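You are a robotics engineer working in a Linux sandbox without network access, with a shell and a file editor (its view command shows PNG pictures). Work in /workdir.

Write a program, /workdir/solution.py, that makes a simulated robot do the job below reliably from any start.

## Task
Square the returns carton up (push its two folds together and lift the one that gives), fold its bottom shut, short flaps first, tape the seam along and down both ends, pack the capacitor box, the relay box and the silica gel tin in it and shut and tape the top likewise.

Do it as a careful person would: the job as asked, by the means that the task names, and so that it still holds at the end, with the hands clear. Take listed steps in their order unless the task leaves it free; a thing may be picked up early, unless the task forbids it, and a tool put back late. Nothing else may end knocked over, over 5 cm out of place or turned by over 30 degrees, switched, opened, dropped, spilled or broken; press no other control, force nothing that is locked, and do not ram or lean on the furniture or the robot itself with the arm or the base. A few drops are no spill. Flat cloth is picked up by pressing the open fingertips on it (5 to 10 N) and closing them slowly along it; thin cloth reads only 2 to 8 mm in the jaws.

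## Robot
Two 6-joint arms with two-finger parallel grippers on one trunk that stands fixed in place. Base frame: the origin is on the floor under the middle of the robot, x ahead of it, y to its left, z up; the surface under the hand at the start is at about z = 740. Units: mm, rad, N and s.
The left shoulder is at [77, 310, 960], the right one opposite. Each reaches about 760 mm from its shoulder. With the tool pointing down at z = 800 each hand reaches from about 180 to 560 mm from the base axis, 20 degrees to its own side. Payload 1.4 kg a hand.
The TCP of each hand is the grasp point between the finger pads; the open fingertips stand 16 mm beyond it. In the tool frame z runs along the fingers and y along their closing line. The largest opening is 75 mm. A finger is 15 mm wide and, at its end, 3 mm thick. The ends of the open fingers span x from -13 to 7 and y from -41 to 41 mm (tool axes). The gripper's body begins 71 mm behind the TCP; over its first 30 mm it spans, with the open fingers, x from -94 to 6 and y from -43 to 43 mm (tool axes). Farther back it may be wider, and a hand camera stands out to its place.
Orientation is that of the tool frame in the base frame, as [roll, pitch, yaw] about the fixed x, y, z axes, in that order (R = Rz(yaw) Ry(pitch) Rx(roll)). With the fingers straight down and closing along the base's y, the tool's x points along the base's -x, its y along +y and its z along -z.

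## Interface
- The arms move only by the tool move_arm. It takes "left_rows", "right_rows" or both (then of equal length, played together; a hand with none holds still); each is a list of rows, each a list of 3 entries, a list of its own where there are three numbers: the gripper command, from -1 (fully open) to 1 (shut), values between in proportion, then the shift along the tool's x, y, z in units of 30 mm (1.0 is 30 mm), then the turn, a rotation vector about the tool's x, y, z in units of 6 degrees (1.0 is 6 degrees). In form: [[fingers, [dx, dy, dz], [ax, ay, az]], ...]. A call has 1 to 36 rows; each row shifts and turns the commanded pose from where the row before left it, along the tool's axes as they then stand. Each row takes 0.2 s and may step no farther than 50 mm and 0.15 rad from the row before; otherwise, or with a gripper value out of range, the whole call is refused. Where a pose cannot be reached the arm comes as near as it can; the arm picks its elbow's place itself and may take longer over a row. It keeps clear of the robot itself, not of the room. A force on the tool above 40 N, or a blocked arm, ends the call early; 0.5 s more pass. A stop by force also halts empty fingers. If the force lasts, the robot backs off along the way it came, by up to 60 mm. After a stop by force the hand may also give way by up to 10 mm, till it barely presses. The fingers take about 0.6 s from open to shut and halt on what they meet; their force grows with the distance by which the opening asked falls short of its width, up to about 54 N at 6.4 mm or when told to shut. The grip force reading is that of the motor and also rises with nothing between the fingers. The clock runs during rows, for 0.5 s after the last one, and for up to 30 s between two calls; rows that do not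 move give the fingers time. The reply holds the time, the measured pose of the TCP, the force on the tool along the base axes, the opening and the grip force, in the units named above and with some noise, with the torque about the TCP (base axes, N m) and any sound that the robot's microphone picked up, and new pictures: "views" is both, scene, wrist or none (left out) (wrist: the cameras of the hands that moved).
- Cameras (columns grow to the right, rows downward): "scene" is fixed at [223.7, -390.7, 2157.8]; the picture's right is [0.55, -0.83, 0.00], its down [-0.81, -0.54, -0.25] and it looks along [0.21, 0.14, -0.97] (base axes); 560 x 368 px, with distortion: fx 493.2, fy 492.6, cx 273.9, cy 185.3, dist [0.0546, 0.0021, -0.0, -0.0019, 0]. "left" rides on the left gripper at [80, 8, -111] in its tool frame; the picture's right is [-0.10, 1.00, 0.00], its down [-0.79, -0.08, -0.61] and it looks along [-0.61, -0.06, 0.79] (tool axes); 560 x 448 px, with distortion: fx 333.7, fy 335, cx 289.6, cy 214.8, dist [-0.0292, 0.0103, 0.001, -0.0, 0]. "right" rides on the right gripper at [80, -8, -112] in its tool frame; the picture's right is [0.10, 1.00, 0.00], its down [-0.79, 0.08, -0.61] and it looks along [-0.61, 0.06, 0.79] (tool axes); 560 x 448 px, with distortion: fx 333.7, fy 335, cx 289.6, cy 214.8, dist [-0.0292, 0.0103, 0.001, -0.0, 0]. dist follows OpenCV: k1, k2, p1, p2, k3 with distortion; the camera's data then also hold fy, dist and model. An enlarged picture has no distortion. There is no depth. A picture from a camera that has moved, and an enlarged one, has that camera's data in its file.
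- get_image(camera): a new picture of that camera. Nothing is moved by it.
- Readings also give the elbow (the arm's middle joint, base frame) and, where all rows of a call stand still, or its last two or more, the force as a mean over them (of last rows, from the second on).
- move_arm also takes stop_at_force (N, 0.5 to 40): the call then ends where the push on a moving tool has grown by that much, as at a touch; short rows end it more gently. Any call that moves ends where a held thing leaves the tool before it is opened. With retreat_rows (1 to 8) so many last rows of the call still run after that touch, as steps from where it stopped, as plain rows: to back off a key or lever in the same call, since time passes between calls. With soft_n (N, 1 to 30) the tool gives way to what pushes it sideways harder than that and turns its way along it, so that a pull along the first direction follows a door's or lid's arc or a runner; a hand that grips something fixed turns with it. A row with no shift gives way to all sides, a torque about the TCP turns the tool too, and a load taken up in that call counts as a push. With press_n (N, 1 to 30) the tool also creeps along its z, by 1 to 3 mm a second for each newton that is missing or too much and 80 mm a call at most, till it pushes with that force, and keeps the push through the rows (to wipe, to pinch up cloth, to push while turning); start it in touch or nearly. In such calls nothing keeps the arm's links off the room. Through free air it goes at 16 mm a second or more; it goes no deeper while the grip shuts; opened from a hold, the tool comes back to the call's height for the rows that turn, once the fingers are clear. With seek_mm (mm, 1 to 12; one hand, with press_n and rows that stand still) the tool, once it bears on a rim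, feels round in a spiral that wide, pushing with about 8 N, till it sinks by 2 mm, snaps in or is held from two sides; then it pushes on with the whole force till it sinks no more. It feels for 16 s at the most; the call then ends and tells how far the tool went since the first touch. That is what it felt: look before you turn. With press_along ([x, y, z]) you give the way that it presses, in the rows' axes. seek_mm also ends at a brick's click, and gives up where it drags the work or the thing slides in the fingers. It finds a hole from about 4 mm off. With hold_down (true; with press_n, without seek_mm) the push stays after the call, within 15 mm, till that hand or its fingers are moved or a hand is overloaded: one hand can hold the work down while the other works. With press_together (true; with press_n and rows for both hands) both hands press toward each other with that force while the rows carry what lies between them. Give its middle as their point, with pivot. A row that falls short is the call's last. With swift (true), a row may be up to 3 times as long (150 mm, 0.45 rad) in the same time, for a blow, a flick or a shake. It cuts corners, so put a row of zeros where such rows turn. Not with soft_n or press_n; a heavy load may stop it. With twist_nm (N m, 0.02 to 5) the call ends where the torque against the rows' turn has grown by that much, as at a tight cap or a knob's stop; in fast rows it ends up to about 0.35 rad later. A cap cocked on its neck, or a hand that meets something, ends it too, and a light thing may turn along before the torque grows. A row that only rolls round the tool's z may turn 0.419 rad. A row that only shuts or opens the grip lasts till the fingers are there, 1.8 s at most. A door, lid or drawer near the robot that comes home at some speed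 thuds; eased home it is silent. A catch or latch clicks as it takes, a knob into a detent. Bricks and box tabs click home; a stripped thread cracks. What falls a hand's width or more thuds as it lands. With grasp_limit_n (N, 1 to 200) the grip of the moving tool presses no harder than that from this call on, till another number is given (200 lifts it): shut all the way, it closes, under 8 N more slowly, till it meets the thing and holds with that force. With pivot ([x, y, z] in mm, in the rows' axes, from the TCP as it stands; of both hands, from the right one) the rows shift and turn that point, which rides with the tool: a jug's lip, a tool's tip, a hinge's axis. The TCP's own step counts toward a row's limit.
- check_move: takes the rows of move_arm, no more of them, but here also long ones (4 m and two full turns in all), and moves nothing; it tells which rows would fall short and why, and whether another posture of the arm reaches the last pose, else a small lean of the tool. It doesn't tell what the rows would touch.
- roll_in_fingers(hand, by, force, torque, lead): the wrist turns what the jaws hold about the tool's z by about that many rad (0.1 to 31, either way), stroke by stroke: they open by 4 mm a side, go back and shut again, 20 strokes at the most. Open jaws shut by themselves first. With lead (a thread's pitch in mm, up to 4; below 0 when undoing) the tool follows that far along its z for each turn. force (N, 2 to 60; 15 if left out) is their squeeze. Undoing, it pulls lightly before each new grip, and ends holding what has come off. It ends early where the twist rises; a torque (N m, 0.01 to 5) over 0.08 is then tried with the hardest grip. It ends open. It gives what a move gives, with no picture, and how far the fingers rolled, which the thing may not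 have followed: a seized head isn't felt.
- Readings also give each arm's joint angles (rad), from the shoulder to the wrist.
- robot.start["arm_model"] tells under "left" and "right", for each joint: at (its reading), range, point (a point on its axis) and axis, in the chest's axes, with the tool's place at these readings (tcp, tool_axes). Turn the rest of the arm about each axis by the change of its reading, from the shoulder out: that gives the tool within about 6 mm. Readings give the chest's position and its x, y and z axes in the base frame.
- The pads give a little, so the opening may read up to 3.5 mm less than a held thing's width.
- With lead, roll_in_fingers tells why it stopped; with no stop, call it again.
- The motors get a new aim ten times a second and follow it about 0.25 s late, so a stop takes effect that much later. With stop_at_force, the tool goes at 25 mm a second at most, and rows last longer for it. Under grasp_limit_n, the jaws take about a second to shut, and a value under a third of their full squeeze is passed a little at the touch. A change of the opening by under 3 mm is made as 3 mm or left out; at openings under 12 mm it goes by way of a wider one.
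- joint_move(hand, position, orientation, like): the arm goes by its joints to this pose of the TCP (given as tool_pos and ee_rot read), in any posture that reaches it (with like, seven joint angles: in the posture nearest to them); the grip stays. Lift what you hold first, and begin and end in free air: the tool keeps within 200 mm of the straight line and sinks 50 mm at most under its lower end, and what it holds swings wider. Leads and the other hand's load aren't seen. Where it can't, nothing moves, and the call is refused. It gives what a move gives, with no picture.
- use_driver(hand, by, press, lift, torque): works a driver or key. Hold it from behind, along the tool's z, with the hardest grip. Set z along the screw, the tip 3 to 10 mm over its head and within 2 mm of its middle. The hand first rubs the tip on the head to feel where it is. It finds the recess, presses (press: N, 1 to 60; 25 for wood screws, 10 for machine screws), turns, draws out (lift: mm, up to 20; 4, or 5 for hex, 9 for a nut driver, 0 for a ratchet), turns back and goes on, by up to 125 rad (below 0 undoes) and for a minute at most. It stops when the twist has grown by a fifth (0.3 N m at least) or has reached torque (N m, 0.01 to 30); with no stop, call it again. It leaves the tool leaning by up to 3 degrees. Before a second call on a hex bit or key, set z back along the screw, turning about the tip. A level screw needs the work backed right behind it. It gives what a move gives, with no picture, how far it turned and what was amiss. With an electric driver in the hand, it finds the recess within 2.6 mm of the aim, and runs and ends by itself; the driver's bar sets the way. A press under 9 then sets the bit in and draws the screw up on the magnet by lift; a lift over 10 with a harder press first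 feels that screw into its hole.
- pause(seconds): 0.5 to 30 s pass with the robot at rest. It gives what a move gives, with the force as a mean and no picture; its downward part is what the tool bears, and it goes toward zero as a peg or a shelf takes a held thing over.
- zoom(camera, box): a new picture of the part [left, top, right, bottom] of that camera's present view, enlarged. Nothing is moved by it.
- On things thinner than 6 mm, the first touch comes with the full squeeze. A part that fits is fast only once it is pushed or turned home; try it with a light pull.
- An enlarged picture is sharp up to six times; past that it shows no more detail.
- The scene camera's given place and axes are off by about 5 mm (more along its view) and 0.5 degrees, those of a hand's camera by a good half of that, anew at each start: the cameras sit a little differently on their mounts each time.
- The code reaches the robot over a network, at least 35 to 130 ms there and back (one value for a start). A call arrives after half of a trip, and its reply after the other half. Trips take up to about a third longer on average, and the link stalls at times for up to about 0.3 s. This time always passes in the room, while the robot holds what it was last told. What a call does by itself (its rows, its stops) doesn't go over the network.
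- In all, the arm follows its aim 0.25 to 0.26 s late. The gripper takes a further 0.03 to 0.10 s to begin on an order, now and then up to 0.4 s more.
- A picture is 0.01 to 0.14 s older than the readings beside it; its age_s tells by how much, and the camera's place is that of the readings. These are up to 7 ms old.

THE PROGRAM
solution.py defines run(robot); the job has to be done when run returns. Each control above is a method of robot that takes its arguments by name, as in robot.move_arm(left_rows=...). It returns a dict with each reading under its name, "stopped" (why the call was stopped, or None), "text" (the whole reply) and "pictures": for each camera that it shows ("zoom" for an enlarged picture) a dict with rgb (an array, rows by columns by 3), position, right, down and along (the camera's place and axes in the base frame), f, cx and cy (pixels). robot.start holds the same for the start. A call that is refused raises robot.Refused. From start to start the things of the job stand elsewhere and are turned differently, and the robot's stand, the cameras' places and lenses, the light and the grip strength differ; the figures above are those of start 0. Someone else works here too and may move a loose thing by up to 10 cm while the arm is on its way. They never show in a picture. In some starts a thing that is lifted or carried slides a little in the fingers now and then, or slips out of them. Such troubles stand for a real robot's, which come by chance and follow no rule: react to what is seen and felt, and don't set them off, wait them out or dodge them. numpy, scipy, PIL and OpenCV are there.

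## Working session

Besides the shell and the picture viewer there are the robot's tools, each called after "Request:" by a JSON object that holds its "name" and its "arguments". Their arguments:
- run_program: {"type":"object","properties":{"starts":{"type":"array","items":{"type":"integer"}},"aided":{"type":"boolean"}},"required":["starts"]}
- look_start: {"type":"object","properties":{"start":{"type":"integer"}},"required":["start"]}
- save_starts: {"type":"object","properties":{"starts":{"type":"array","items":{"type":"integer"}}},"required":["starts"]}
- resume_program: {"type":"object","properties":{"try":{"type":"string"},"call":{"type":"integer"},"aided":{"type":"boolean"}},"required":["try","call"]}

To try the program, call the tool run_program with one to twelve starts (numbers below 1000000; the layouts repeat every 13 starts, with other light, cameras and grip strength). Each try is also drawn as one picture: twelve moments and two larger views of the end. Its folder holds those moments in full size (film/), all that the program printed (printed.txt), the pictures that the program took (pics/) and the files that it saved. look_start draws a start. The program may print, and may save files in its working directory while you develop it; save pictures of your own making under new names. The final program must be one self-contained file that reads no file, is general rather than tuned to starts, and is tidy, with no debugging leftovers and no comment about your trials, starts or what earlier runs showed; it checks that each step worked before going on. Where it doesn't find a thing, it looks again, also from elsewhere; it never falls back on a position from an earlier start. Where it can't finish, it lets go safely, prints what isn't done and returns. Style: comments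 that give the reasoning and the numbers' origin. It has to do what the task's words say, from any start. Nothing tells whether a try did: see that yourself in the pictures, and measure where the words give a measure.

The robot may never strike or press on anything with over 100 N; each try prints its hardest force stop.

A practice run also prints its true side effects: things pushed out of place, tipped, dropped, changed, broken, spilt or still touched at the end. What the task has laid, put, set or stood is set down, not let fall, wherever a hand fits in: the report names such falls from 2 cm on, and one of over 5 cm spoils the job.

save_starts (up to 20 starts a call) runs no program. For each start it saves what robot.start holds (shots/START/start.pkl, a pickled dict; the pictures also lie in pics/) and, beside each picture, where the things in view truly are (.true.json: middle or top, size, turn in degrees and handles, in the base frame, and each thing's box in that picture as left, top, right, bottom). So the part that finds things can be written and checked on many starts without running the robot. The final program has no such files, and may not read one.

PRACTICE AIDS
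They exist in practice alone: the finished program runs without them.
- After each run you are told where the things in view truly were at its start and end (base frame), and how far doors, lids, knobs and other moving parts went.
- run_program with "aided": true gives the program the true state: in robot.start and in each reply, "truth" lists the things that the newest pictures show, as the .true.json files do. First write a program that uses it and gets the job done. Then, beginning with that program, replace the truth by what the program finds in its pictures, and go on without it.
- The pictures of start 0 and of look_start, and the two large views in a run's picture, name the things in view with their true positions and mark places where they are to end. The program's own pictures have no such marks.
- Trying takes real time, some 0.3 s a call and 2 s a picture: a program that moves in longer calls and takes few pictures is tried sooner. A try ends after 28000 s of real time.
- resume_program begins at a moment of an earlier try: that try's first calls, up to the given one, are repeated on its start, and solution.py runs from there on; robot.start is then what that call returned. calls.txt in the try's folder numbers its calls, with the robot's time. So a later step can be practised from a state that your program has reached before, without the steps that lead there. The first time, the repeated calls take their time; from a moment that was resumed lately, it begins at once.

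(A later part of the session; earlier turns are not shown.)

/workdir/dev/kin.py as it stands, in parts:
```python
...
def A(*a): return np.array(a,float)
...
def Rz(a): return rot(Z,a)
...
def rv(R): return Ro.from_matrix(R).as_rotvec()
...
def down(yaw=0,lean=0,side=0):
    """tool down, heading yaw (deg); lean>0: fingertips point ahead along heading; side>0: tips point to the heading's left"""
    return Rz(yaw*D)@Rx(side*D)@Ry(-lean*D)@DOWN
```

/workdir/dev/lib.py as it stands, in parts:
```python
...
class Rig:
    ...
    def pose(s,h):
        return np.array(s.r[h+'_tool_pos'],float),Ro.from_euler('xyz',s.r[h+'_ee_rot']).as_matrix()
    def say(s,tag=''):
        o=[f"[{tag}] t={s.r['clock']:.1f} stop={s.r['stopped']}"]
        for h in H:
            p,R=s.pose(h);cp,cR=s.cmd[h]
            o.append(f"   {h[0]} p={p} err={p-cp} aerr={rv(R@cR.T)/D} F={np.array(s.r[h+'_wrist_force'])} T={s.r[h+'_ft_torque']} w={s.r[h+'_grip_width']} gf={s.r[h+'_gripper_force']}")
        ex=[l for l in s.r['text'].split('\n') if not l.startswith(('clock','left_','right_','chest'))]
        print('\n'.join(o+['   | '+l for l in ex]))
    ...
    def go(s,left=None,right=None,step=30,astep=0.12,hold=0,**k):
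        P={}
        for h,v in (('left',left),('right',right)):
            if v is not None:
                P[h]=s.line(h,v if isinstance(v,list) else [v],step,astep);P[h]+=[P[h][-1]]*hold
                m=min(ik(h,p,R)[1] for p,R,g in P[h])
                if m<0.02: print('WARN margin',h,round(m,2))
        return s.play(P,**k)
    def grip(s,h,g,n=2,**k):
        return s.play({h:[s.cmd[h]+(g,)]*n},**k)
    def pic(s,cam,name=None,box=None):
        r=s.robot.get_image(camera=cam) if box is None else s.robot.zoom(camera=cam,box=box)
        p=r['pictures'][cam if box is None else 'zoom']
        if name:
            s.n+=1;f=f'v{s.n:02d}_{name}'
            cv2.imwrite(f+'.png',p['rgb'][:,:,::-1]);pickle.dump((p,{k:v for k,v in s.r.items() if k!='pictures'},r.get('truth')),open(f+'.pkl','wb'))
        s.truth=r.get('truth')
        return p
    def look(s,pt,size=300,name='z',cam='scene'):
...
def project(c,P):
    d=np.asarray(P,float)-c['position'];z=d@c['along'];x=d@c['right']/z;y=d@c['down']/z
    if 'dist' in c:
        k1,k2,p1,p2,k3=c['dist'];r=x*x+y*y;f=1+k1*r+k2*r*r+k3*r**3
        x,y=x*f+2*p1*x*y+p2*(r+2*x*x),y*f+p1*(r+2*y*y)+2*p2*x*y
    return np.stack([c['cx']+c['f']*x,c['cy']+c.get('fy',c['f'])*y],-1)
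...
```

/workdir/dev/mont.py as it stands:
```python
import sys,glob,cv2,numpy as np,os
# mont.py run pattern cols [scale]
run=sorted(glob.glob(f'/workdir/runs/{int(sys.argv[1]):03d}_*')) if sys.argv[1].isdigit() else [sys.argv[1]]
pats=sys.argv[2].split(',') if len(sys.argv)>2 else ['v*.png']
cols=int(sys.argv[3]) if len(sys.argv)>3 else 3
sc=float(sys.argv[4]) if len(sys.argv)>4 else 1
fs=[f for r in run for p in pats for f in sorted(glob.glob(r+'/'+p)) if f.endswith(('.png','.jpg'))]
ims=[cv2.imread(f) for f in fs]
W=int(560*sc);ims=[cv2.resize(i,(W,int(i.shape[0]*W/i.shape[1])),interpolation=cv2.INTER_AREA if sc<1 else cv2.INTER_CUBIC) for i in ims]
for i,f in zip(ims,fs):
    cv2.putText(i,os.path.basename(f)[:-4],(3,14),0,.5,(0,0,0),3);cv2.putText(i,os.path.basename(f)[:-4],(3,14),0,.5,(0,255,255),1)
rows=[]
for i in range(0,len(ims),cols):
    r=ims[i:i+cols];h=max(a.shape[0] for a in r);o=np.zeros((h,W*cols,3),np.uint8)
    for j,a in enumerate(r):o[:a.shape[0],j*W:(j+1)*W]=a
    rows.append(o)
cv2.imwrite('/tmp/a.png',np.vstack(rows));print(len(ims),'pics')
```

```bash
cd /workdir; head -42 runs/003_start0/printed.txt; python3 dev/mont.py 3 'v0[1-6]*.png'
```

```text
[start] t=0.0 stop=None
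   l p=[ 270.5  447.5 1008.7] err=[0. 0. 0.] aerr=[0. 0. 0.] F=[0.9 0.5 0.7] T=[-0.02, -0.04, 0.0] w=75.0 gf=0.1
   r p=[ 308.6 -128.2  963.2] err=[0. 0. 0.] aerr=[0. 0. 0.] F=[-0.3 -0.1 -0.4] T=[-0.02, 0.03, -0.05] w=75.0 gf=0.1
[still] t=1.0 stop=None
   l p=[ 270.4  447.6 1008.6] err=[-0.1  0.1 -0.1] aerr=[0. 0. 0.] F=[-0.2  0.  -0.1] T=[0.02, -0.01, 0.02] w=75.0 gf=0.1
   r p=[ 308.7 -128.1  963.2] err=[0.1 0.1 0. ] aerr=[0. 0. 0.] F=[-0.6 -0.3  0.3] T=[0.03, 0.01, -0.05] w=75.0 gf=0.0
   | right joints allow a turn about the tool's z of: [1.571, -2.793]
[still] t=2.0 stop=None
   l p=[ 270.4  447.6 1008.6] err=[-0.1  0.1 -0.1] aerr=[0. 0. 0.] F=[ 0.1 -0.4  0.8] T=[0.02, 0.02, -0.03] w=75.0 gf=0.0
   r p=[ 308.7 -128.1  963.2] err=[0.1 0.1 0. ] aerr=[0. 0. 0.] F=[ 0.3 -0.2  0.9] T=[0.06, 0.03, -0.02] w=75.0 gf=0.1
   | right joints allow a turn about the tool's z of: [1.571, -2.793]
[still] t=3.0 stop=None
   l p=[ 270.4  447.6 1008.6] err=[-0.1  0.1 -0.1] aerr=[0. 0. 0.] F=[0.3 0.  0.3] T=[-0.02, 0.0, -0.01] w=75.0 gf=0.1
   r p=[ 308.7 -128.1  963.2] err=[0.1 0.1 0. ] aerr=[0. 0. 0.] F=[ 0.   0.3 -0.3] T=[0.0, -0.01, -0.01] w=75.0 gf=0.1
   | right joints allow a turn about the tool's z of: [1.571, -2.793]
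WARN margin right -0.0
[moved] t=6.7 stop=None
   l p=[ 270.4  447.6 1008.6] err=[-0.1  0.1 -0.1] aerr=[0. 0. 0.] F=[-0.2  0.  -0.6] T=[0.01, 0.0, -0.04] w=75.0 gf=0.1
   r p=[ 449.  -501.9  928.3] err=[-1.  -1.9 -1.7] aerr=[-0.2  0.1 -0. ] F=[ 3.1 -1.7  1.3] T=[0.0, 0.0, 0.01] w=75.0 gf=0.1
   | right joints allow a turn about the tool's z of: [0.175, -1.571]
[still] t=7.7 stop=None
   l p=[ 270.4  447.6 1008.6] err=[-0.1  0.1 -0.1] aerr=[0. 0. 0.] F=[ 0.5  0.2 -0.3] T=[0.01, 0.0, 0.02] w=75.0 gf=0.0
   r p=[ 448.9 -501.8  928.2] err=[-1.1 -1.8 -1.8] aerr=[-0.1  0.1 -0. ] F=[ 2.4 -2.   0.7] T=[-0.04, 0.02, 0.01] w=75.0 gf=0.0
   | right joints allow a turn about the tool's z of: [0.175, -1.571]
[still] t=8.7 stop=None
   l p=[ 270.4  447.6 1008.6] err=[-0.1  0.1 -0.1] aerr=[0. 0. 0.] F=[0.  0.4 0.3] T=[-0.02, -0.02, 0.0] w=75.0 gf=0.1
   r p=[ 448.9 -501.8  928.2] err=[-1.1 -1.8 -1.8] aerr=[-0.1  0.1 -0. ] F=[ 2.  -1.4  0.6] T=[0.0, 0.03, 0.02] w=75.0 gf=0.0
   | right joints allow a turn about the tool's z of: [0.175, -1.571]
[still] t=9.7 stop=None
   l p=[ 270.4  447.6 1008.6] err=[-0.1  0.1 -0.1] aerr=[0. 0. 0.] F=[-0.2  0.8  0. ] T=[-0.02, -0.06, 0.0] w=75.0 gf=0.1
   r p=[ 448.9 -501.8  928.3] err=[-1.1 -1.8 -1.7] aerr=[-0.1  0.1 -0. ] F=[ 3.  -1.4  0.5] T=[0.01, 0.05, 0.0] w=75.0 gf=0.1
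   | right joints allow a turn about the tool's z of: [0.175, -1.571]
real 7.566237688064575
WARN margin right -0.28
[over gun] t=10.4 stop=None
   l p=[ 270.4  447.6 1008.6] err=[-0.1  0.1 -0.1] aerr=[0. 0. 0.] F=[-0.8  0.   0. ] T=[0.02, 0.02, 0.03] w=75.0 gf=0.1
   r p=[ 453.7 -508.7  926.9] err=[-66.3 111.3  26.9] aerr=[-0.5  9.3 -0.1] F=[-3.4  1.6 -1.2] T=[-0.02, 0.0, -0.02] w=75.0 gf=0.0
   | right hand out of reach, approached as far as the arm can: row 1 (row 1: joint 4 at its end (1 is at the shoulder); short by 19.0 mm and 0.017 rad)
   | right joints allow a turn about the tool's z of: [0.175, -1.571]
{'name': 'red tape gun', 'centre': [473.0, -597.0, 769.0], 'size': [307.0, 125.0, 58.0], 'yaw': -4.0, 'tilt': 0, 'foot_top_z': [740.0, 798.0], 'handles': [[379.0, -608.0, 769.0]]}
WARN margin right -0.55
[over gun] t=11.4 stop=None
6 pics
```

View /tmp/a.png

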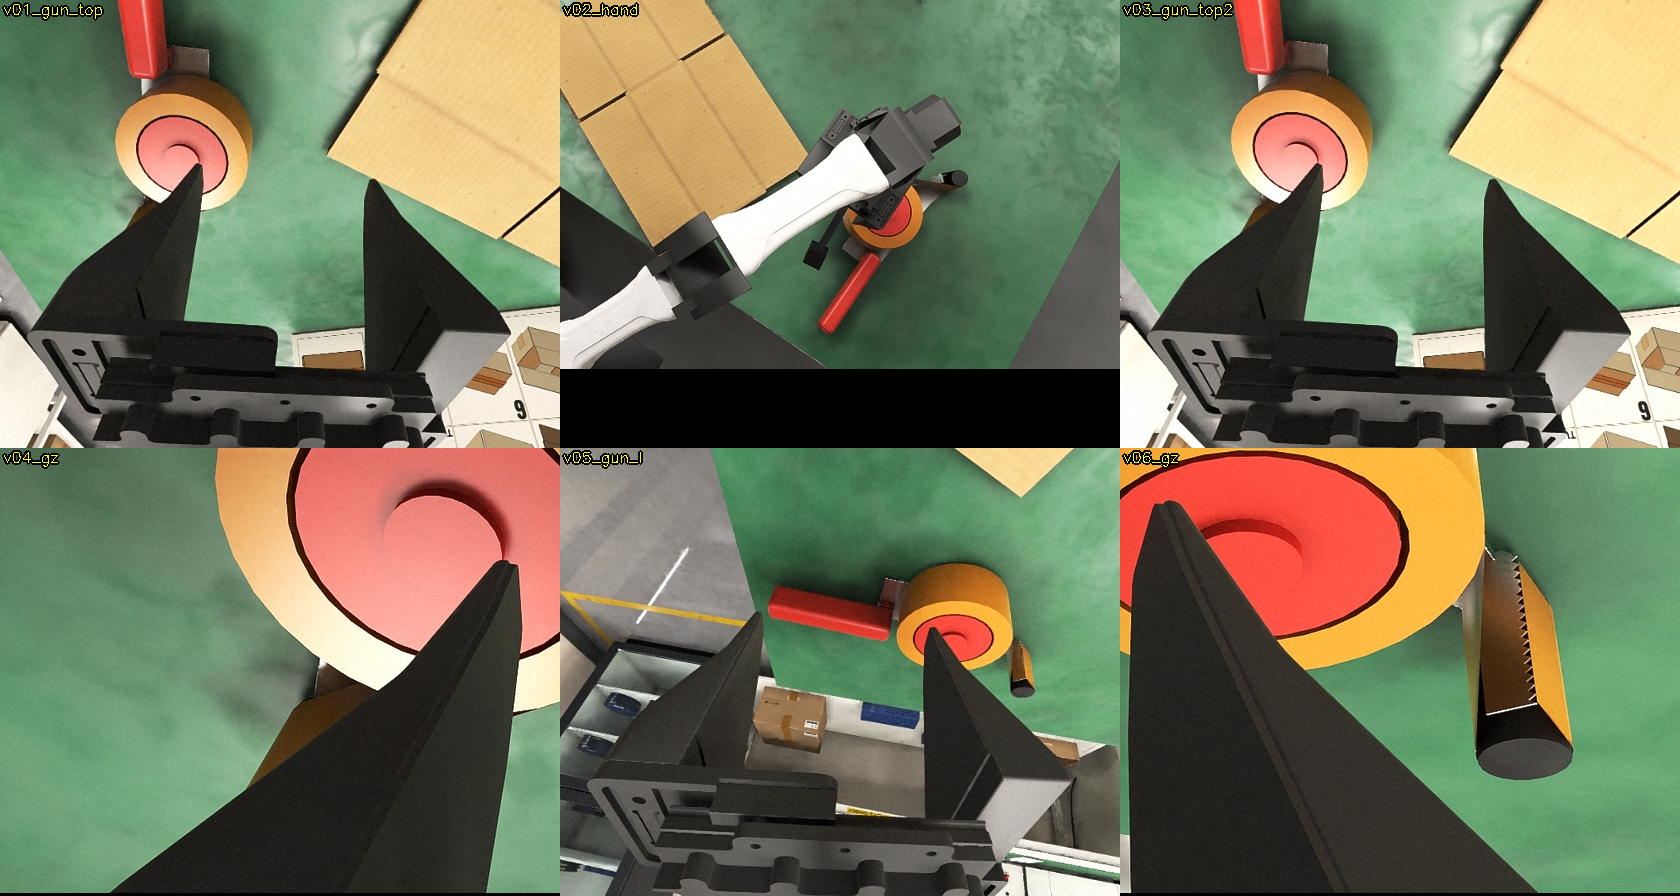

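```bash
cd /workdir; cat > solution.py <<'E'
import sys; sys.path.insert(0,'/workdir/dev')
from lib import *
def one(g,h,tag):
    p,R=g.pose(h);cp,cR=g.cmd[h]
    print(f"{tag} cmd={cp} err={p-cp} aerr={rv(R@cR.T)/D} F={np.array(g.r[h+'_wrist_force'])} T={g.r[h+'_ft_torque']}")
def run(robot):
    g=Rig(robot)
    g.go(left=([200,450,950],down(30,10)),right=([200,-600,950],down(-60,10)),hold=2)
    for x in (400,600):
        for y in (300,0,-300): g.look([x,y,740],300,'map')
    for p,R in [([400,-100,900],down(0,10)),([400,-100,900],down(60,10)),([400,-100,900],down(-40,10)),([450,-50,900],down(30,30)),([400,-300,900],down(30,0)),([400,-100,900],down(0,10))]:
        g.go(right=(p,R,-1),hold=2); one(g,'right','view'); g.pic('right','r')
    g.go(right=([400,-380,790],down(0,0),1),hold=2); one(g,'right','pre')
    for i in range(24):
        g.go(right=(g.cmd['right'][0]-A(0,0,10 if i<2 else 2),),hold=2); one(g,'right','step')
        if g.r['right_wrist_force'][2]>22: break
    for i in range(6):
        g.go(right=(g.cmd['right'][0]+A(0,0,4),),hold=2); one(g,'right','up')
    g.go(right=([400,-380,790],down(0,0),1),hold=2); one(g,'right','pre')
    g.go(right=([400,-380,740],down(0,0),1),step=5,stop_at_force=6); g.say('touch')
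    g.grip('right',1);one(g,'right','still')
    g.go(right=([400,-380,790],down(0,0),1),hold=2); one(g,'right','pre')
    g.r=robot.joint_move(hand='right',position=[400,-380,790],orientation=Ro.from_matrix(down(0,0)).as_euler('xyz').tolist());g.say('jm')
    g.go(right=[([400,-380,850],down(0,0),1),([400,-300,860],down(60,60),1)],left=([380,0,900],down(-90,30)),hold=2);g.say('x')
    g.pic('left','hand');g.look([400,-330,900],300,'hand')
    g.grip('right',-1,4);g.pic('left','hand');g.look([400,-330,900],300,'hand')
    g.go(right=([400,-300,860],down(60,60)@Rz(90*D),-1),hold=2);g.pic('left','hand');g.look([400,-330,900],300,'hand')
    g.grip('right',1,4);g.pic('left','hand');g.look([400,-330,900],300,'hand')
E
```

```text
(no output)
```

Request:
{"name": "run_program", "arguments": {"starts": [6], "aided": true}}

```text
start 6: the program ran to its end; ended at 76 s after 59 calls; force stops 0; side effects: none; picture: runs/004_start6/film.png
truly, at the start (base frame, mm): returns carton middle [491.0, -7.0, 742.0], turned -85.0 degrees; capacitor box middle [599.0, 328.0, 769.0], turned -21.0 degrees; returns carton inside top [446.0, -11.0, 828.0], turned -85.0 degrees; relay box middle [494.0, 263.0, 766.0], turned -79.0 degrees; silica gel tin middle [611.0, 190.0, 769.0], turned -178.0 degrees; returns carton front bottom flap middle [397.0, -15.0, 742.0], turned to 0.0 degrees (shut 90.0, open 0.0); returns carton left bottom flap middle [398.0, 21.0, 749.0], turned to 0.0 degrees (shut 90.0, open 0.0); returns carton back bottom flap middle [412.0, -184.0, 752.0], turned to 0.0 degrees (shut 90.0, open 0.0); returns carton left wall middle [488.0, 28.0, 749.0], turned to 2.0 degrees (shut 90.0, open 0.0); returns carton back wall middle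 [505.0, -176.0, 752.0], turned to 178.0 degrees (shut 90.0, open 0.0); returns carton left top flap middle [578.0, 36.0, 749.0], turned to 0.0 degrees (shut 90.0, open 0.0); returns carton front top flap middle [584.0, 1.0, 742.0], turned to 0.0 degrees (shut 90.0, open 0.0); returns board middle [492.0, 263.0, 744.0], turned -79.0 degrees; returns carton back top flap middle [599.0, -168.0, 752.0], turned to 0.0 degrees (shut 90.0, open 0.0)
truly, at the end (base frame, mm): capacitor box middle [599.0, 328.0, 769.0], turned -21.0 degrees; returns carton inside top [446.0, -11.0, 828.0], turned -85.0 degrees; relay box middle [494.0, 263.0, 766.0], turned -79.0 degrees; silica gel tin middle [611.0, 190.0, 769.0], turned -178.0 degrees; returns carton right bottom flap middle [418.0, -219.0, 745.0], turned to -0.0 degrees (shut 90.0, open 0.0); returns carton left bottom flap middle [398.0, 21.0, 749.0], turned to 0.0 degrees (shut 90.0, open 0.0); returns carton back bottom flap middle [412.0, -184.0, 752.0], turned to 0.0 degrees (shut 90.0, open 0.0); returns carton front bottom flap middle [397.0, -15.0, 742.0], turned to 0.0 degrees (shut 90.0, open 0.0); returns carton right wall middle [508.0, -211.0, 745.0], turned to 2.0 degrees (shut 90.0, open 0.0); returns carton left wall middle [488.0, 28.0, 749.0], turned to 2.0 degrees (shut 90.0, open 0.0); returns carton back wall middle [505.0, -176.0, 752.0], turned to 178.0 degrees (shut 90.0, open 0.0); red tape gun middle [496.0, -468.0, 769.0], turned -12.0 degrees; returns carton left top flap middle [578.0, 36.0, 749.0], turned to 0.0 degrees (shut 90.0, open 0.0); returns carton back top flap middle [599.0, -168.0, 752.0], turned to 0.0 degrees (shut 90.0, open 0.0); returns carton front top flap middle [584.0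, 1.0, 742.0], turned to 0.0 degrees (shut 90.0, open 0.0); returns board middle [492.0, 263.0, 744.0], turned -79.0 degrees
truly, parts that move: returns carton front bottom flap turns from 90 (shut) to 0 (open) degrees: 0 at the start, 0 to 0 on the way, 0 at the end; returns carton left bottom flap turns from 90 (shut) to 0 (open) degrees: 0 at the start, 0 to 0 on the way, 0 at the end; returns carton back bottom flap turns from 90 (shut) to 0 (open) degrees: 0 at the start, 0 to 0 on the way, 0 at the end; returns carton left wall turns from 90 (shut) to 0 (open) degrees: 2 at the start, 2 to 2 on the way, 2 at the end; returns carton back wall turns from 90 (shut) to 0 (open) degrees: 178 at the start, 178 to 178 on the way, 178 at the end; returns carton left top flap turns from 90 (shut) to 0 (open) degrees: 0 at the start, 0 to 0 on the way, 0 at the end; returns carton front top flap turns from 90 (shut) to 0 (open) degrees: 0 at the start, 0 to 0 on the way, 0 at the end; returns carton back top flap turns from 90 (shut) to 0 (open) degrees: 0 at the start, 0 to 0 on the way, 0 at the end
0.  746.] err=[-0.4 -0.4  7. ] aerr=[-0.   0.1 -0.3] F=[ 3.1  0.1 17.6] T=[0.03, -0.02, -0.01]
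up cmd=[ 400. -380.  750.] err=[ 0.  -0.6  3.7] aerr=[-0.   0.  -0.3] F=[ 2.6  0.2 10.3] T=[-0.03, -0.05, -0.03]
up cmd=[ 400. -380.  754.] err=[ 0.2 -0.1  0.5] aerr=[ 0.  -0.1 -0.2] F=[-0.2 -0.1  3.6] T=[-0.01, -0.04, 0.0]
up cmd=[ 400. -380.  758.] err=[ 0.   0.  -1.3] aerr=[ 0.  -0.1 -0.2] F=[ 1.   0.5 -1. ] T=[-0.01, 0.03, -0.02]
up cmd=[ 400. -380.  762.] err=[-0.3 -0.2 -1.2] aerr=[ 0.  -0.1 -0.3] F=[ 0.4  0.1 -0.7] T=[-0.01, -0.07, 0.03]
up cmd=[ 400. -380.  766.] err=[-0.9 -0.2 -1.2] aerr=[ 0.  -0.1 -0.3] F=[ 0.3 -0.6 -0.4] T=[-0.01, -0.05, -0.02]
pre cmd=[ 400. -380.  790.] err=[-1.4 -1.2 -1.6] aerr=[ 0.  -0.1 -0.3] F=[ 0.4  0.9 -0.2] T=[-0.01, -0.02, 0.01]
STOPPED stopped in row 9 (right hand): the force on the tool changed by as much as was asked; the commanded pose now lies on the row's line, as far along as the tool got
[touch] t=59.4 stop=stopped in row 9 (right hand): the force on the tool changed by as much as was asked; the commanded pose now lies on the row's line, as far along as the tool got
   l p=[198.3 450.5 949.3] err=[-1.7  0.5 -0.7] aerr=[-0.   0.2 -0.2] F=[-0.2  0.5  0.4] T=[-0.02, 0.0, 0.02] w=74.9 gf=0.0
   r p=[ 400.2 -380.   755. ] err=[0. 0. 0.] aerr=[0. 0. 0.] F=[ 3.6 -1.4  2.1] T=[0.02, 0.0, 0.03] w=0.0 gf=45.0
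   | right joints allow a turn about the tool's z of: [2.269, -1.92]
   | stopped in row 9 (right hand): the force on the tool changed by as much as was asked; the commanded pose now lies on the row's line, as far along as the tool got
still cmd=[ 400.2 -380.   755. ] err=[-0.2 -0.3 -0.2] aerr=[ 0.   0.1 -0.1] F=[ 2.  -0.1  2.3] T=[0.0, 0.0, 0.0]
pre cmd=[ 400. -380.  790.] err=[-0.9  0.6 -2. ] aerr=[0.  0.  0.2] F=[-1.  -0.5 -1. ] T=[0.0, -0.03, 0.0]
[jm] t=62.6 stop=None
   l p=[198.3 450.5 949.3] err=[-1.7  0.5 -0.7] aerr=[-0.   0.2 -0.2] F=[0.4 1.  0.5] T=[0.01, -0.04, -0.02] w=74.9 gf=0.0
   r p=[ 400.1 -380.2  789.2] err=[ 0.1 -0.2 -0.8] aerr=[ 0.  -0.1  0.1] F=[-0.3 -0.4 -0.8] T=[0.01, -0.01, -0.02] w=0.0 gf=44.9
[x] t=67.2 stop=None
   l p=[376.6   0.4 899.1] err=[-3.4  0.4 -0.9] aerr=[0.1 0.1 0.2] F=[-1.2  1.8  0.6] T=[-0.01, -0.03, 0.0] w=74.9 gf=0.0
   r p=[ 399.6 -299.4  860.3] err=[-0.4  0.6  0.3] aerr=[-0.2  0.3 -0.3] F=[ 0.1 -0.6  0.2] T=[-0.02, 0.02, -0.02] w=0.0 gf=44.6
   | left joints allow a turn about the tool's z of: [1.222, -2.967]
   | right joints allow a turn about the tool's z of: [3.491, -0.698]
```

```bash
cd /workdir; head -32 runs/004_start6/printed.txt; python3 dev/mont.py 4 'v0[7-9]*.png,v1*.png,v2*.png' 4 0.75
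```

```text
view cmd=[ 400. -100.  900.] err=[-0.2  0.5 -0.2] aerr=[ 0.1 -0.1 -0.1] F=[-1.8 -1.5 -0.8] T=[0.05, -0.06, -0.01]
view cmd=[ 400. -100.  900.] err=[0.3 0.5 0.1] aerr=[ 0.  -0.1 -0.4] F=[ 0.8  0.8 -0.2] T=[-0.01, -0.02, 0.0]
view cmd=[ 400. -100.  900.] err=[-0.5  0.6 -0.1] aerr=[0.5 0.1 0. ] F=[2.1 0.7 0.6] T=[0.0, -0.02, -0.01]
view cmd=[450. -50. 900.] err=[0.9 0.  0.2] aerr=[-0.   0.1 -0.2] F=[-1.7 -2.3 -0.1] T=[-0.01, -0.01, -0.01]
view cmd=[ 400. -300.  900.] err=[ 0.  -0.1  0.6] aerr=[ 0.5 -0.2 -0.3] F=[ 1.  -0.3  0.2] T=[0.01, -0.03, 0.0]
view cmd=[ 400. -100.  900.] err=[-0.3 -0.4  0.1] aerr=[ 0.2 -0.   0.1] F=[-1.8 -0.9 -0.4] T=[-0.02, 0.02, 0.02]
pre cmd=[ 400. -380.  790.] err=[ 0.   1.  -2.3] aerr=[ 0.  -0.1 -0.3] F=[-2.   0.8  1. ] T=[0.0, -0.01, -0.02]
step cmd=[ 400. -380.  780.] err=[ 0.   0.9 -1.6] aerr=[ 0.  -0.  -0.3] F=[-1.7  0.4 -0.5] T=[-0.02, -0.01, -0.01]
step cmd=[ 400. -380.  770.] err=[ 0.4  0.1 -0.8] aerr=[ 0.  -0.  -0.3] F=[-1.7  1.1  0.4] T=[-0.01, 0.02, -0.03]
step cmd=[ 400. -380.  768.] err=[ 0.2 -0.3 -0.1] aerr=[ 0.  -0.  -0.3] F=[-0.7 -0.2  0.8] T=[-0.02, 0.0, 0.0]
step cmd=[ 400. -380.  766.] err=[ 0.1 -0.5 -0.4] aerr=[ 0.  -0.1 -0.3] F=[-0.5  0.1  0.9] T=[-0.01, -0.01, -0.01]
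step cmd=[ 400. -380.  764.] err=[ 0.  -0.6  0.3] aerr=[ 0.  -0.1 -0.3] F=[ 0.8 -0.2  0. ] T=[-0.02, -0.02, -0.02]
step cmd=[ 400. -380.  762.] err=[ 0.1  0.1 -0.2] aerr=[ 0.  -0.  -0.3] F=[ 0.4  0.5 -0.2] T=[0.0, -0.02, -0.01]
step cmd=[ 400. -380.  760.] err=[-0.2 -0.1  0.6] aerr=[ 0.  -0.1 -0.3] F=[-0.4  0.   0.3] T=[-0.01, -0.01, 0.01]
step cmd=[ 400. -380.  758.] err=[-0.7  0.6  0. ] aerr=[ 0.  -0.  -0.2] F=[ 0.  -0.6  0.9] T=[-0.01, 0.04, -0.04]
step cmd=[ 400. -380.  756.] err=[0.  0.4 0.1] aerr=[ 0.  -0.1 -0.2] F=[-0.7  0.2  0.7] T=[-0.01, 0.0, 0.01]
step cmd=[ 400. -380.  754.] err=[0.3 0.6 0.7] aerr=[ 0.  -0.2 -0.2] F=[ 2.3 -0.3  4.6] T=[-0.02, -0.03, 0.01]
step cmd=[ 400. -380.  752.] err=[ 0.1 -0.1  2.3] aerr=[ 0.  -0.1 -0.3] F=[-1.1 -0.1  6. ] T=[-0.03, -0.04, 0.01]
step cmd=[ 400. -380.  750.] err=[ 0.  -0.3  3.8] aerr=[ 0.  -0.1 -0.3] F=[-1.   0.6 10.3] T=[-0.05, -0.07, 0.02]
step cmd=[ 400. -380.  748.] err=[0.1 0.  5.1] aerr=[ 0.   0.1 -0.3] F=[-1.1 -0.2 13.2] T=[0.0, -0.05, 0.02]
step cmd=[ 400. -380.  746.] err=[-0.2 -0.2  6.7] aerr=[ 0.   0.1 -0.3] F=[ 2.   0.3 16.2] T=[0.05, -0.06, -0.03]
step cmd=[ 400. -380.  744.] err=[-0.4 -0.4  8.7] aerr=[ 0.   0.1 -0.3] F=[ 1.6  0.7 19.3] T=[0.01, -0.06, -0.06]
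step cmd=[ 400. -380.  742.] err=[-0.4  0.  10.1] aerr=[ 0.1  0.3 -0.3] F=[ 1.6  0.6 23.8] T=[0.06, -0.15, 0.03]
up cmd=[ 400. -380.  746.] err=[-0.4 -0.4  7. ] aerr=[-0.   0.1 -0.3] F=[ 3.1  0.1 17.6] T=[0.03, -0.02, -0.01]
up cmd=[ 400. -380.  750.] err=[ 0.  -0.6  3.7] aerr=[-0.   0.  -0.3] F=[ 2.6  0.2 10.3] T=[-0.03, -0.05, -0.03]
up cmd=[ 400. -380.  754.] err=[ 0.2 -0.1  0.5] aerr=[ 0.  -0.1 -0.2] F=[-0.2 -0.1  3.6] T=[-0.01, -0.04, 0.0]
up cmd=[ 400. -380.  758.] err=[ 0.   0.  -1.3] aerr=[ 0.  -0.1 -0.2] F=[ 1.   0.5 -1. ] T=[-0.01, 0.03, -0.02]
up cmd=[ 400. -380.  762.] err=[-0.3 -0.2 -1.2] aerr=[ 0.  -0.1 -0.3] F=[ 0.4  0.1 -0.7] T=[-0.01, -0.07, 0.03]
up cmd=[ 400. -380.  766.] err=[-0.9 -0.2 -1.2] aerr=[ 0.  -0.1 -0.3] F=[ 0.3 -0.6 -0.4] T=[-0.01, -0.05, -0.02]
pre cmd=[ 400. -380.  790.] err=[-1.4 -1.2 -1.6] aerr=[ 0.  -0.1 -0.3] F=[ 0.4  0.9 -0.2] T=[-0.01, -0.02, 0.01]
STOPPED stopped in row 9 (right hand): the force on the tool changed by as much as was asked; the commanded pose now lies on the row's line, as far along as the tool got
[touch] t=59.4 stop=stopped in row 9 (right hand): the force on the tool changed by as much as was asked; the commanded pose now lies on the row's line, as far along as the tool got
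14 pics
```

View /tmp/a.png

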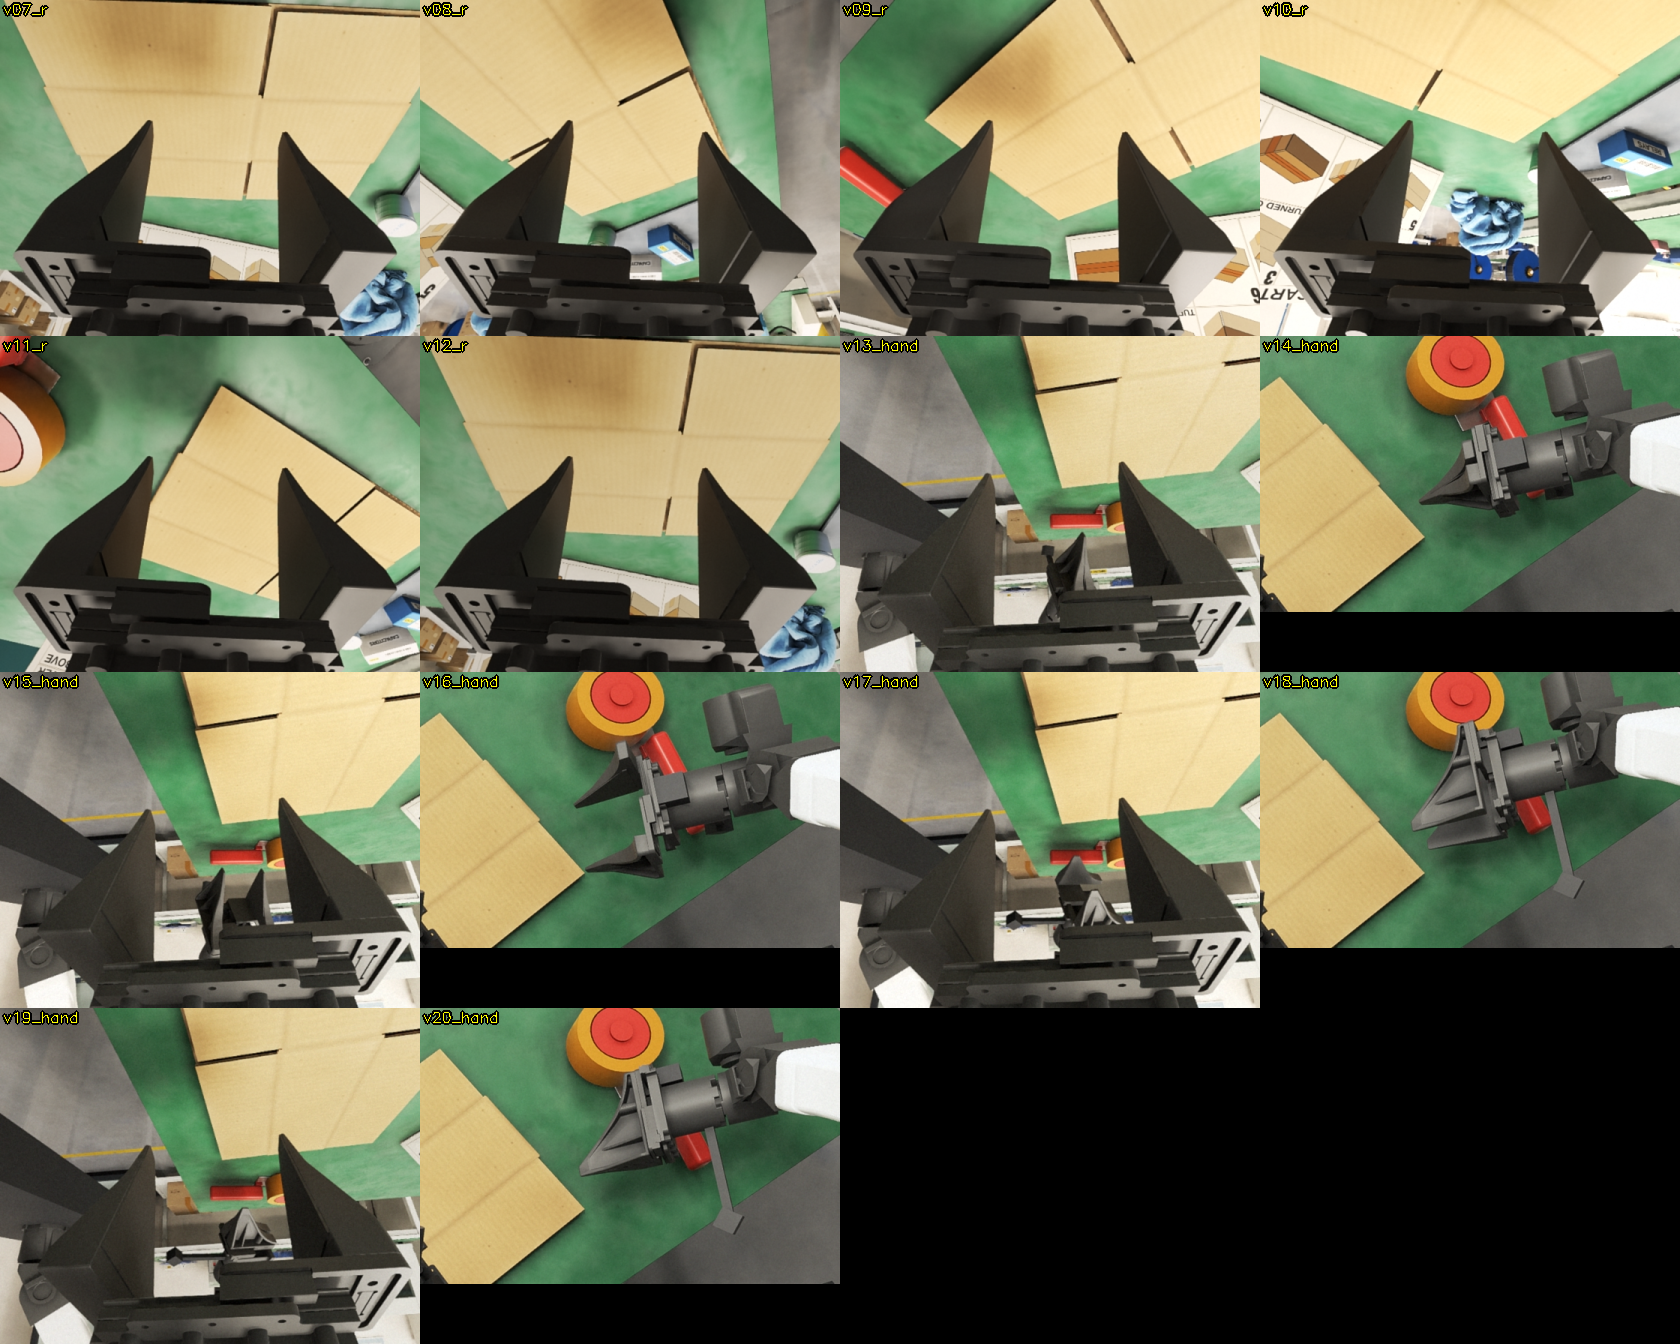

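```bash
cd /workdir/dev; cat > /tmp/ov.py <<'E'
import sys; sys.path.insert(0,'/workdir/dev')
from lib import *
import glob
os.makedirs('/tmp/ov',exist_ok=True)
for f in glob.glob('/tmp/ov/*'): os.remove(f)
C=A(491,-7,752);u=Rz(-85.2*D)@X;v=np.cross(Z,u)
for f in sorted(glob.glob('/workdir/runs/004_start6/v*.pkl')):
    if not any(k in f for k in ('v02','v03','v07','v08','v09','v10','v11','v13','v15')): continue
    p,r,t=pickle.load(open(f,'rb'));im=p['rgb'][:,:,::-1].copy()
    def L(a,b):
        P=np.linspace(C+a[0]*u+a[1]*v,C+b[0]*u+b[1]*v,30);P=P[(P-p['position'])@p['along']>50]
        if len(P)>1:cv2.polylines(im,[(project(p,P)*16).astype('i4')],False,(255,0,0),1,cv2.LINE_AA,4)
    for a in (-120,50,290):L((a,-136),(a,136))
    for b in (-136,-50.5,50.5,136):L((-120,b),(290,b))
    cv2.imwrite('/tmp/ov/'+os.path.basename(f)[:-3]+'png',im)
E
python3 /tmp/ov.py; python3 mont.py /tmp/ov '*.png' 3
```

```text
9 pics
```

View /tmp/a.png

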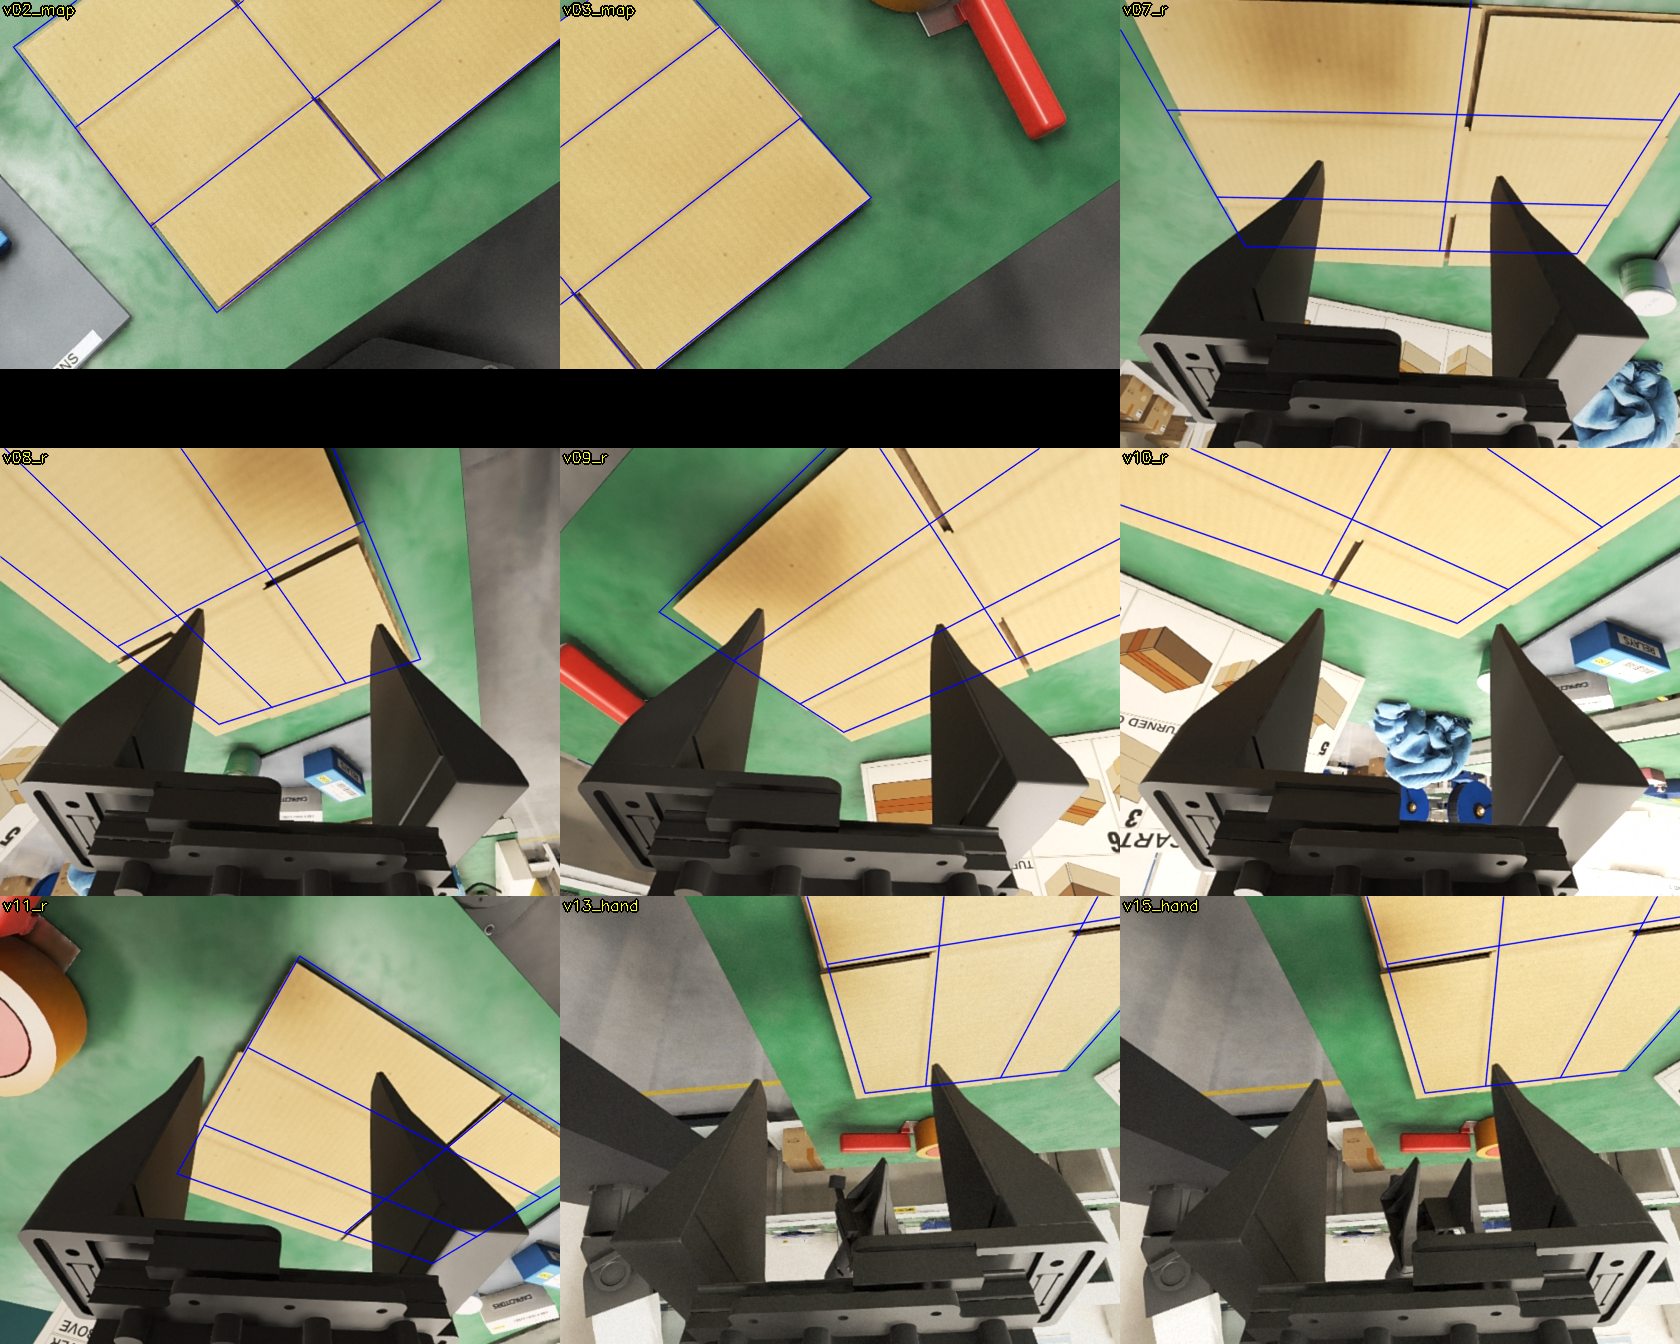

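```bash
cd /workdir; cat >> dev/lib.py <<'E'
TIP=A(-3,0,16)
def tip(p,R,*g): return (np.array(p,float)-R@TIP,R)+g
def one(g,tag,hs=H):
    o=f"{tag} t={g.r['clock']:.0f}"
    for h in hs:
        p,R=g.pose(h);cp,cR=g.cmd[h]
        o+=f" | {h[0]} tip={p+R@TIP} e={p-cp} F={np.array(g.r[h+'_wrist_force'])}"
        if g.r[h+'_grip_width']>.5 and g.r[h+'_grip_width']<74: o+=f" w={g.r[h+'_grip_width']}"
    ex=[l for l in g.r['text'].split('\n') if not l.startswith(('clock','left_','right_','chest')) and 'allow a turn' not in l]
    print(o,*ex)
def state(g,tag=''):
    t=g.robot.check_move(right_rows=[[g.g['right'],[0,0,0],[0,0,0]]]).get('truth') or []
    o=[]
    for x in sorted(t,key=lambda x:x['name']):
        n=x['name'].replace('returns carton','')
        if 'now' in x:o.append(''.join(w[0] for w in n.split()).upper().replace('BBF','KBF').replace('BTF','KTF')+f"={x['now']:.0f}")
        elif n=='':o.append(f"C={x['centre']} yaw={x['yaw']} tilt={x['tilt']}")
        elif 'gun' in n:o.append(f"gun={x['centre']} yaw={x['yaw']} tilt={x['tilt']}")
        elif 'tape' in n:o.append(str(x))
    print('   STATE',tag,*o)
    return t
E
cat > solution.py <<'E'
import sys; sys.path.insert(0,'/workdir/dev')
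from lib import *
def run(robot):
    g=Rig(robot)
    C=A(491,-7,740);yaw=5
    u=Rz((yaw-90)*D)@X;v=np.cross(Z,u)
    P=lambda a,b,c:C+a*u+b*v+c*Z
    RL=down(yaw,5,-30);RR=down(yaw,5,40)
    g.go(left=tip(P(-130,0,120),RL,1),right=tip(P(305,0,120),RR,1),hold=2)
    g.go(left=tip(P(-130,0,2),RL),right=tip(P(305,0,3),RR),hold=2,step=15);one(g,'down')
    g.look(P(85,0,0),450,'s');state(g)
    g.go(left=tip(P(-125,0,1),RL),right=tip(P(287,0,3),RR),hold=2,step=4);one(g,'push')
    g.pic('right','r');state(g)
    for a in (5,10,20,30,45,60,75,90):
        r=170-4-min(a,30)*0.6
        g.go(right=tip(P(120+r*np.cos(a*D),0,3+r*np.sin(a*D)),RR),hold=1,step=6);one(g,a)
        g.look(P(85,0,50),450,'s');state(g)
        if a in (10,30,90):g.pic('right','r')
    g.go(right=tip(P(200,0,170),RR),hold=1,step=6);one(g,a)
    g.look(P(85,0,50),450,'s');state(g)
E
```

```text
(no output)
```

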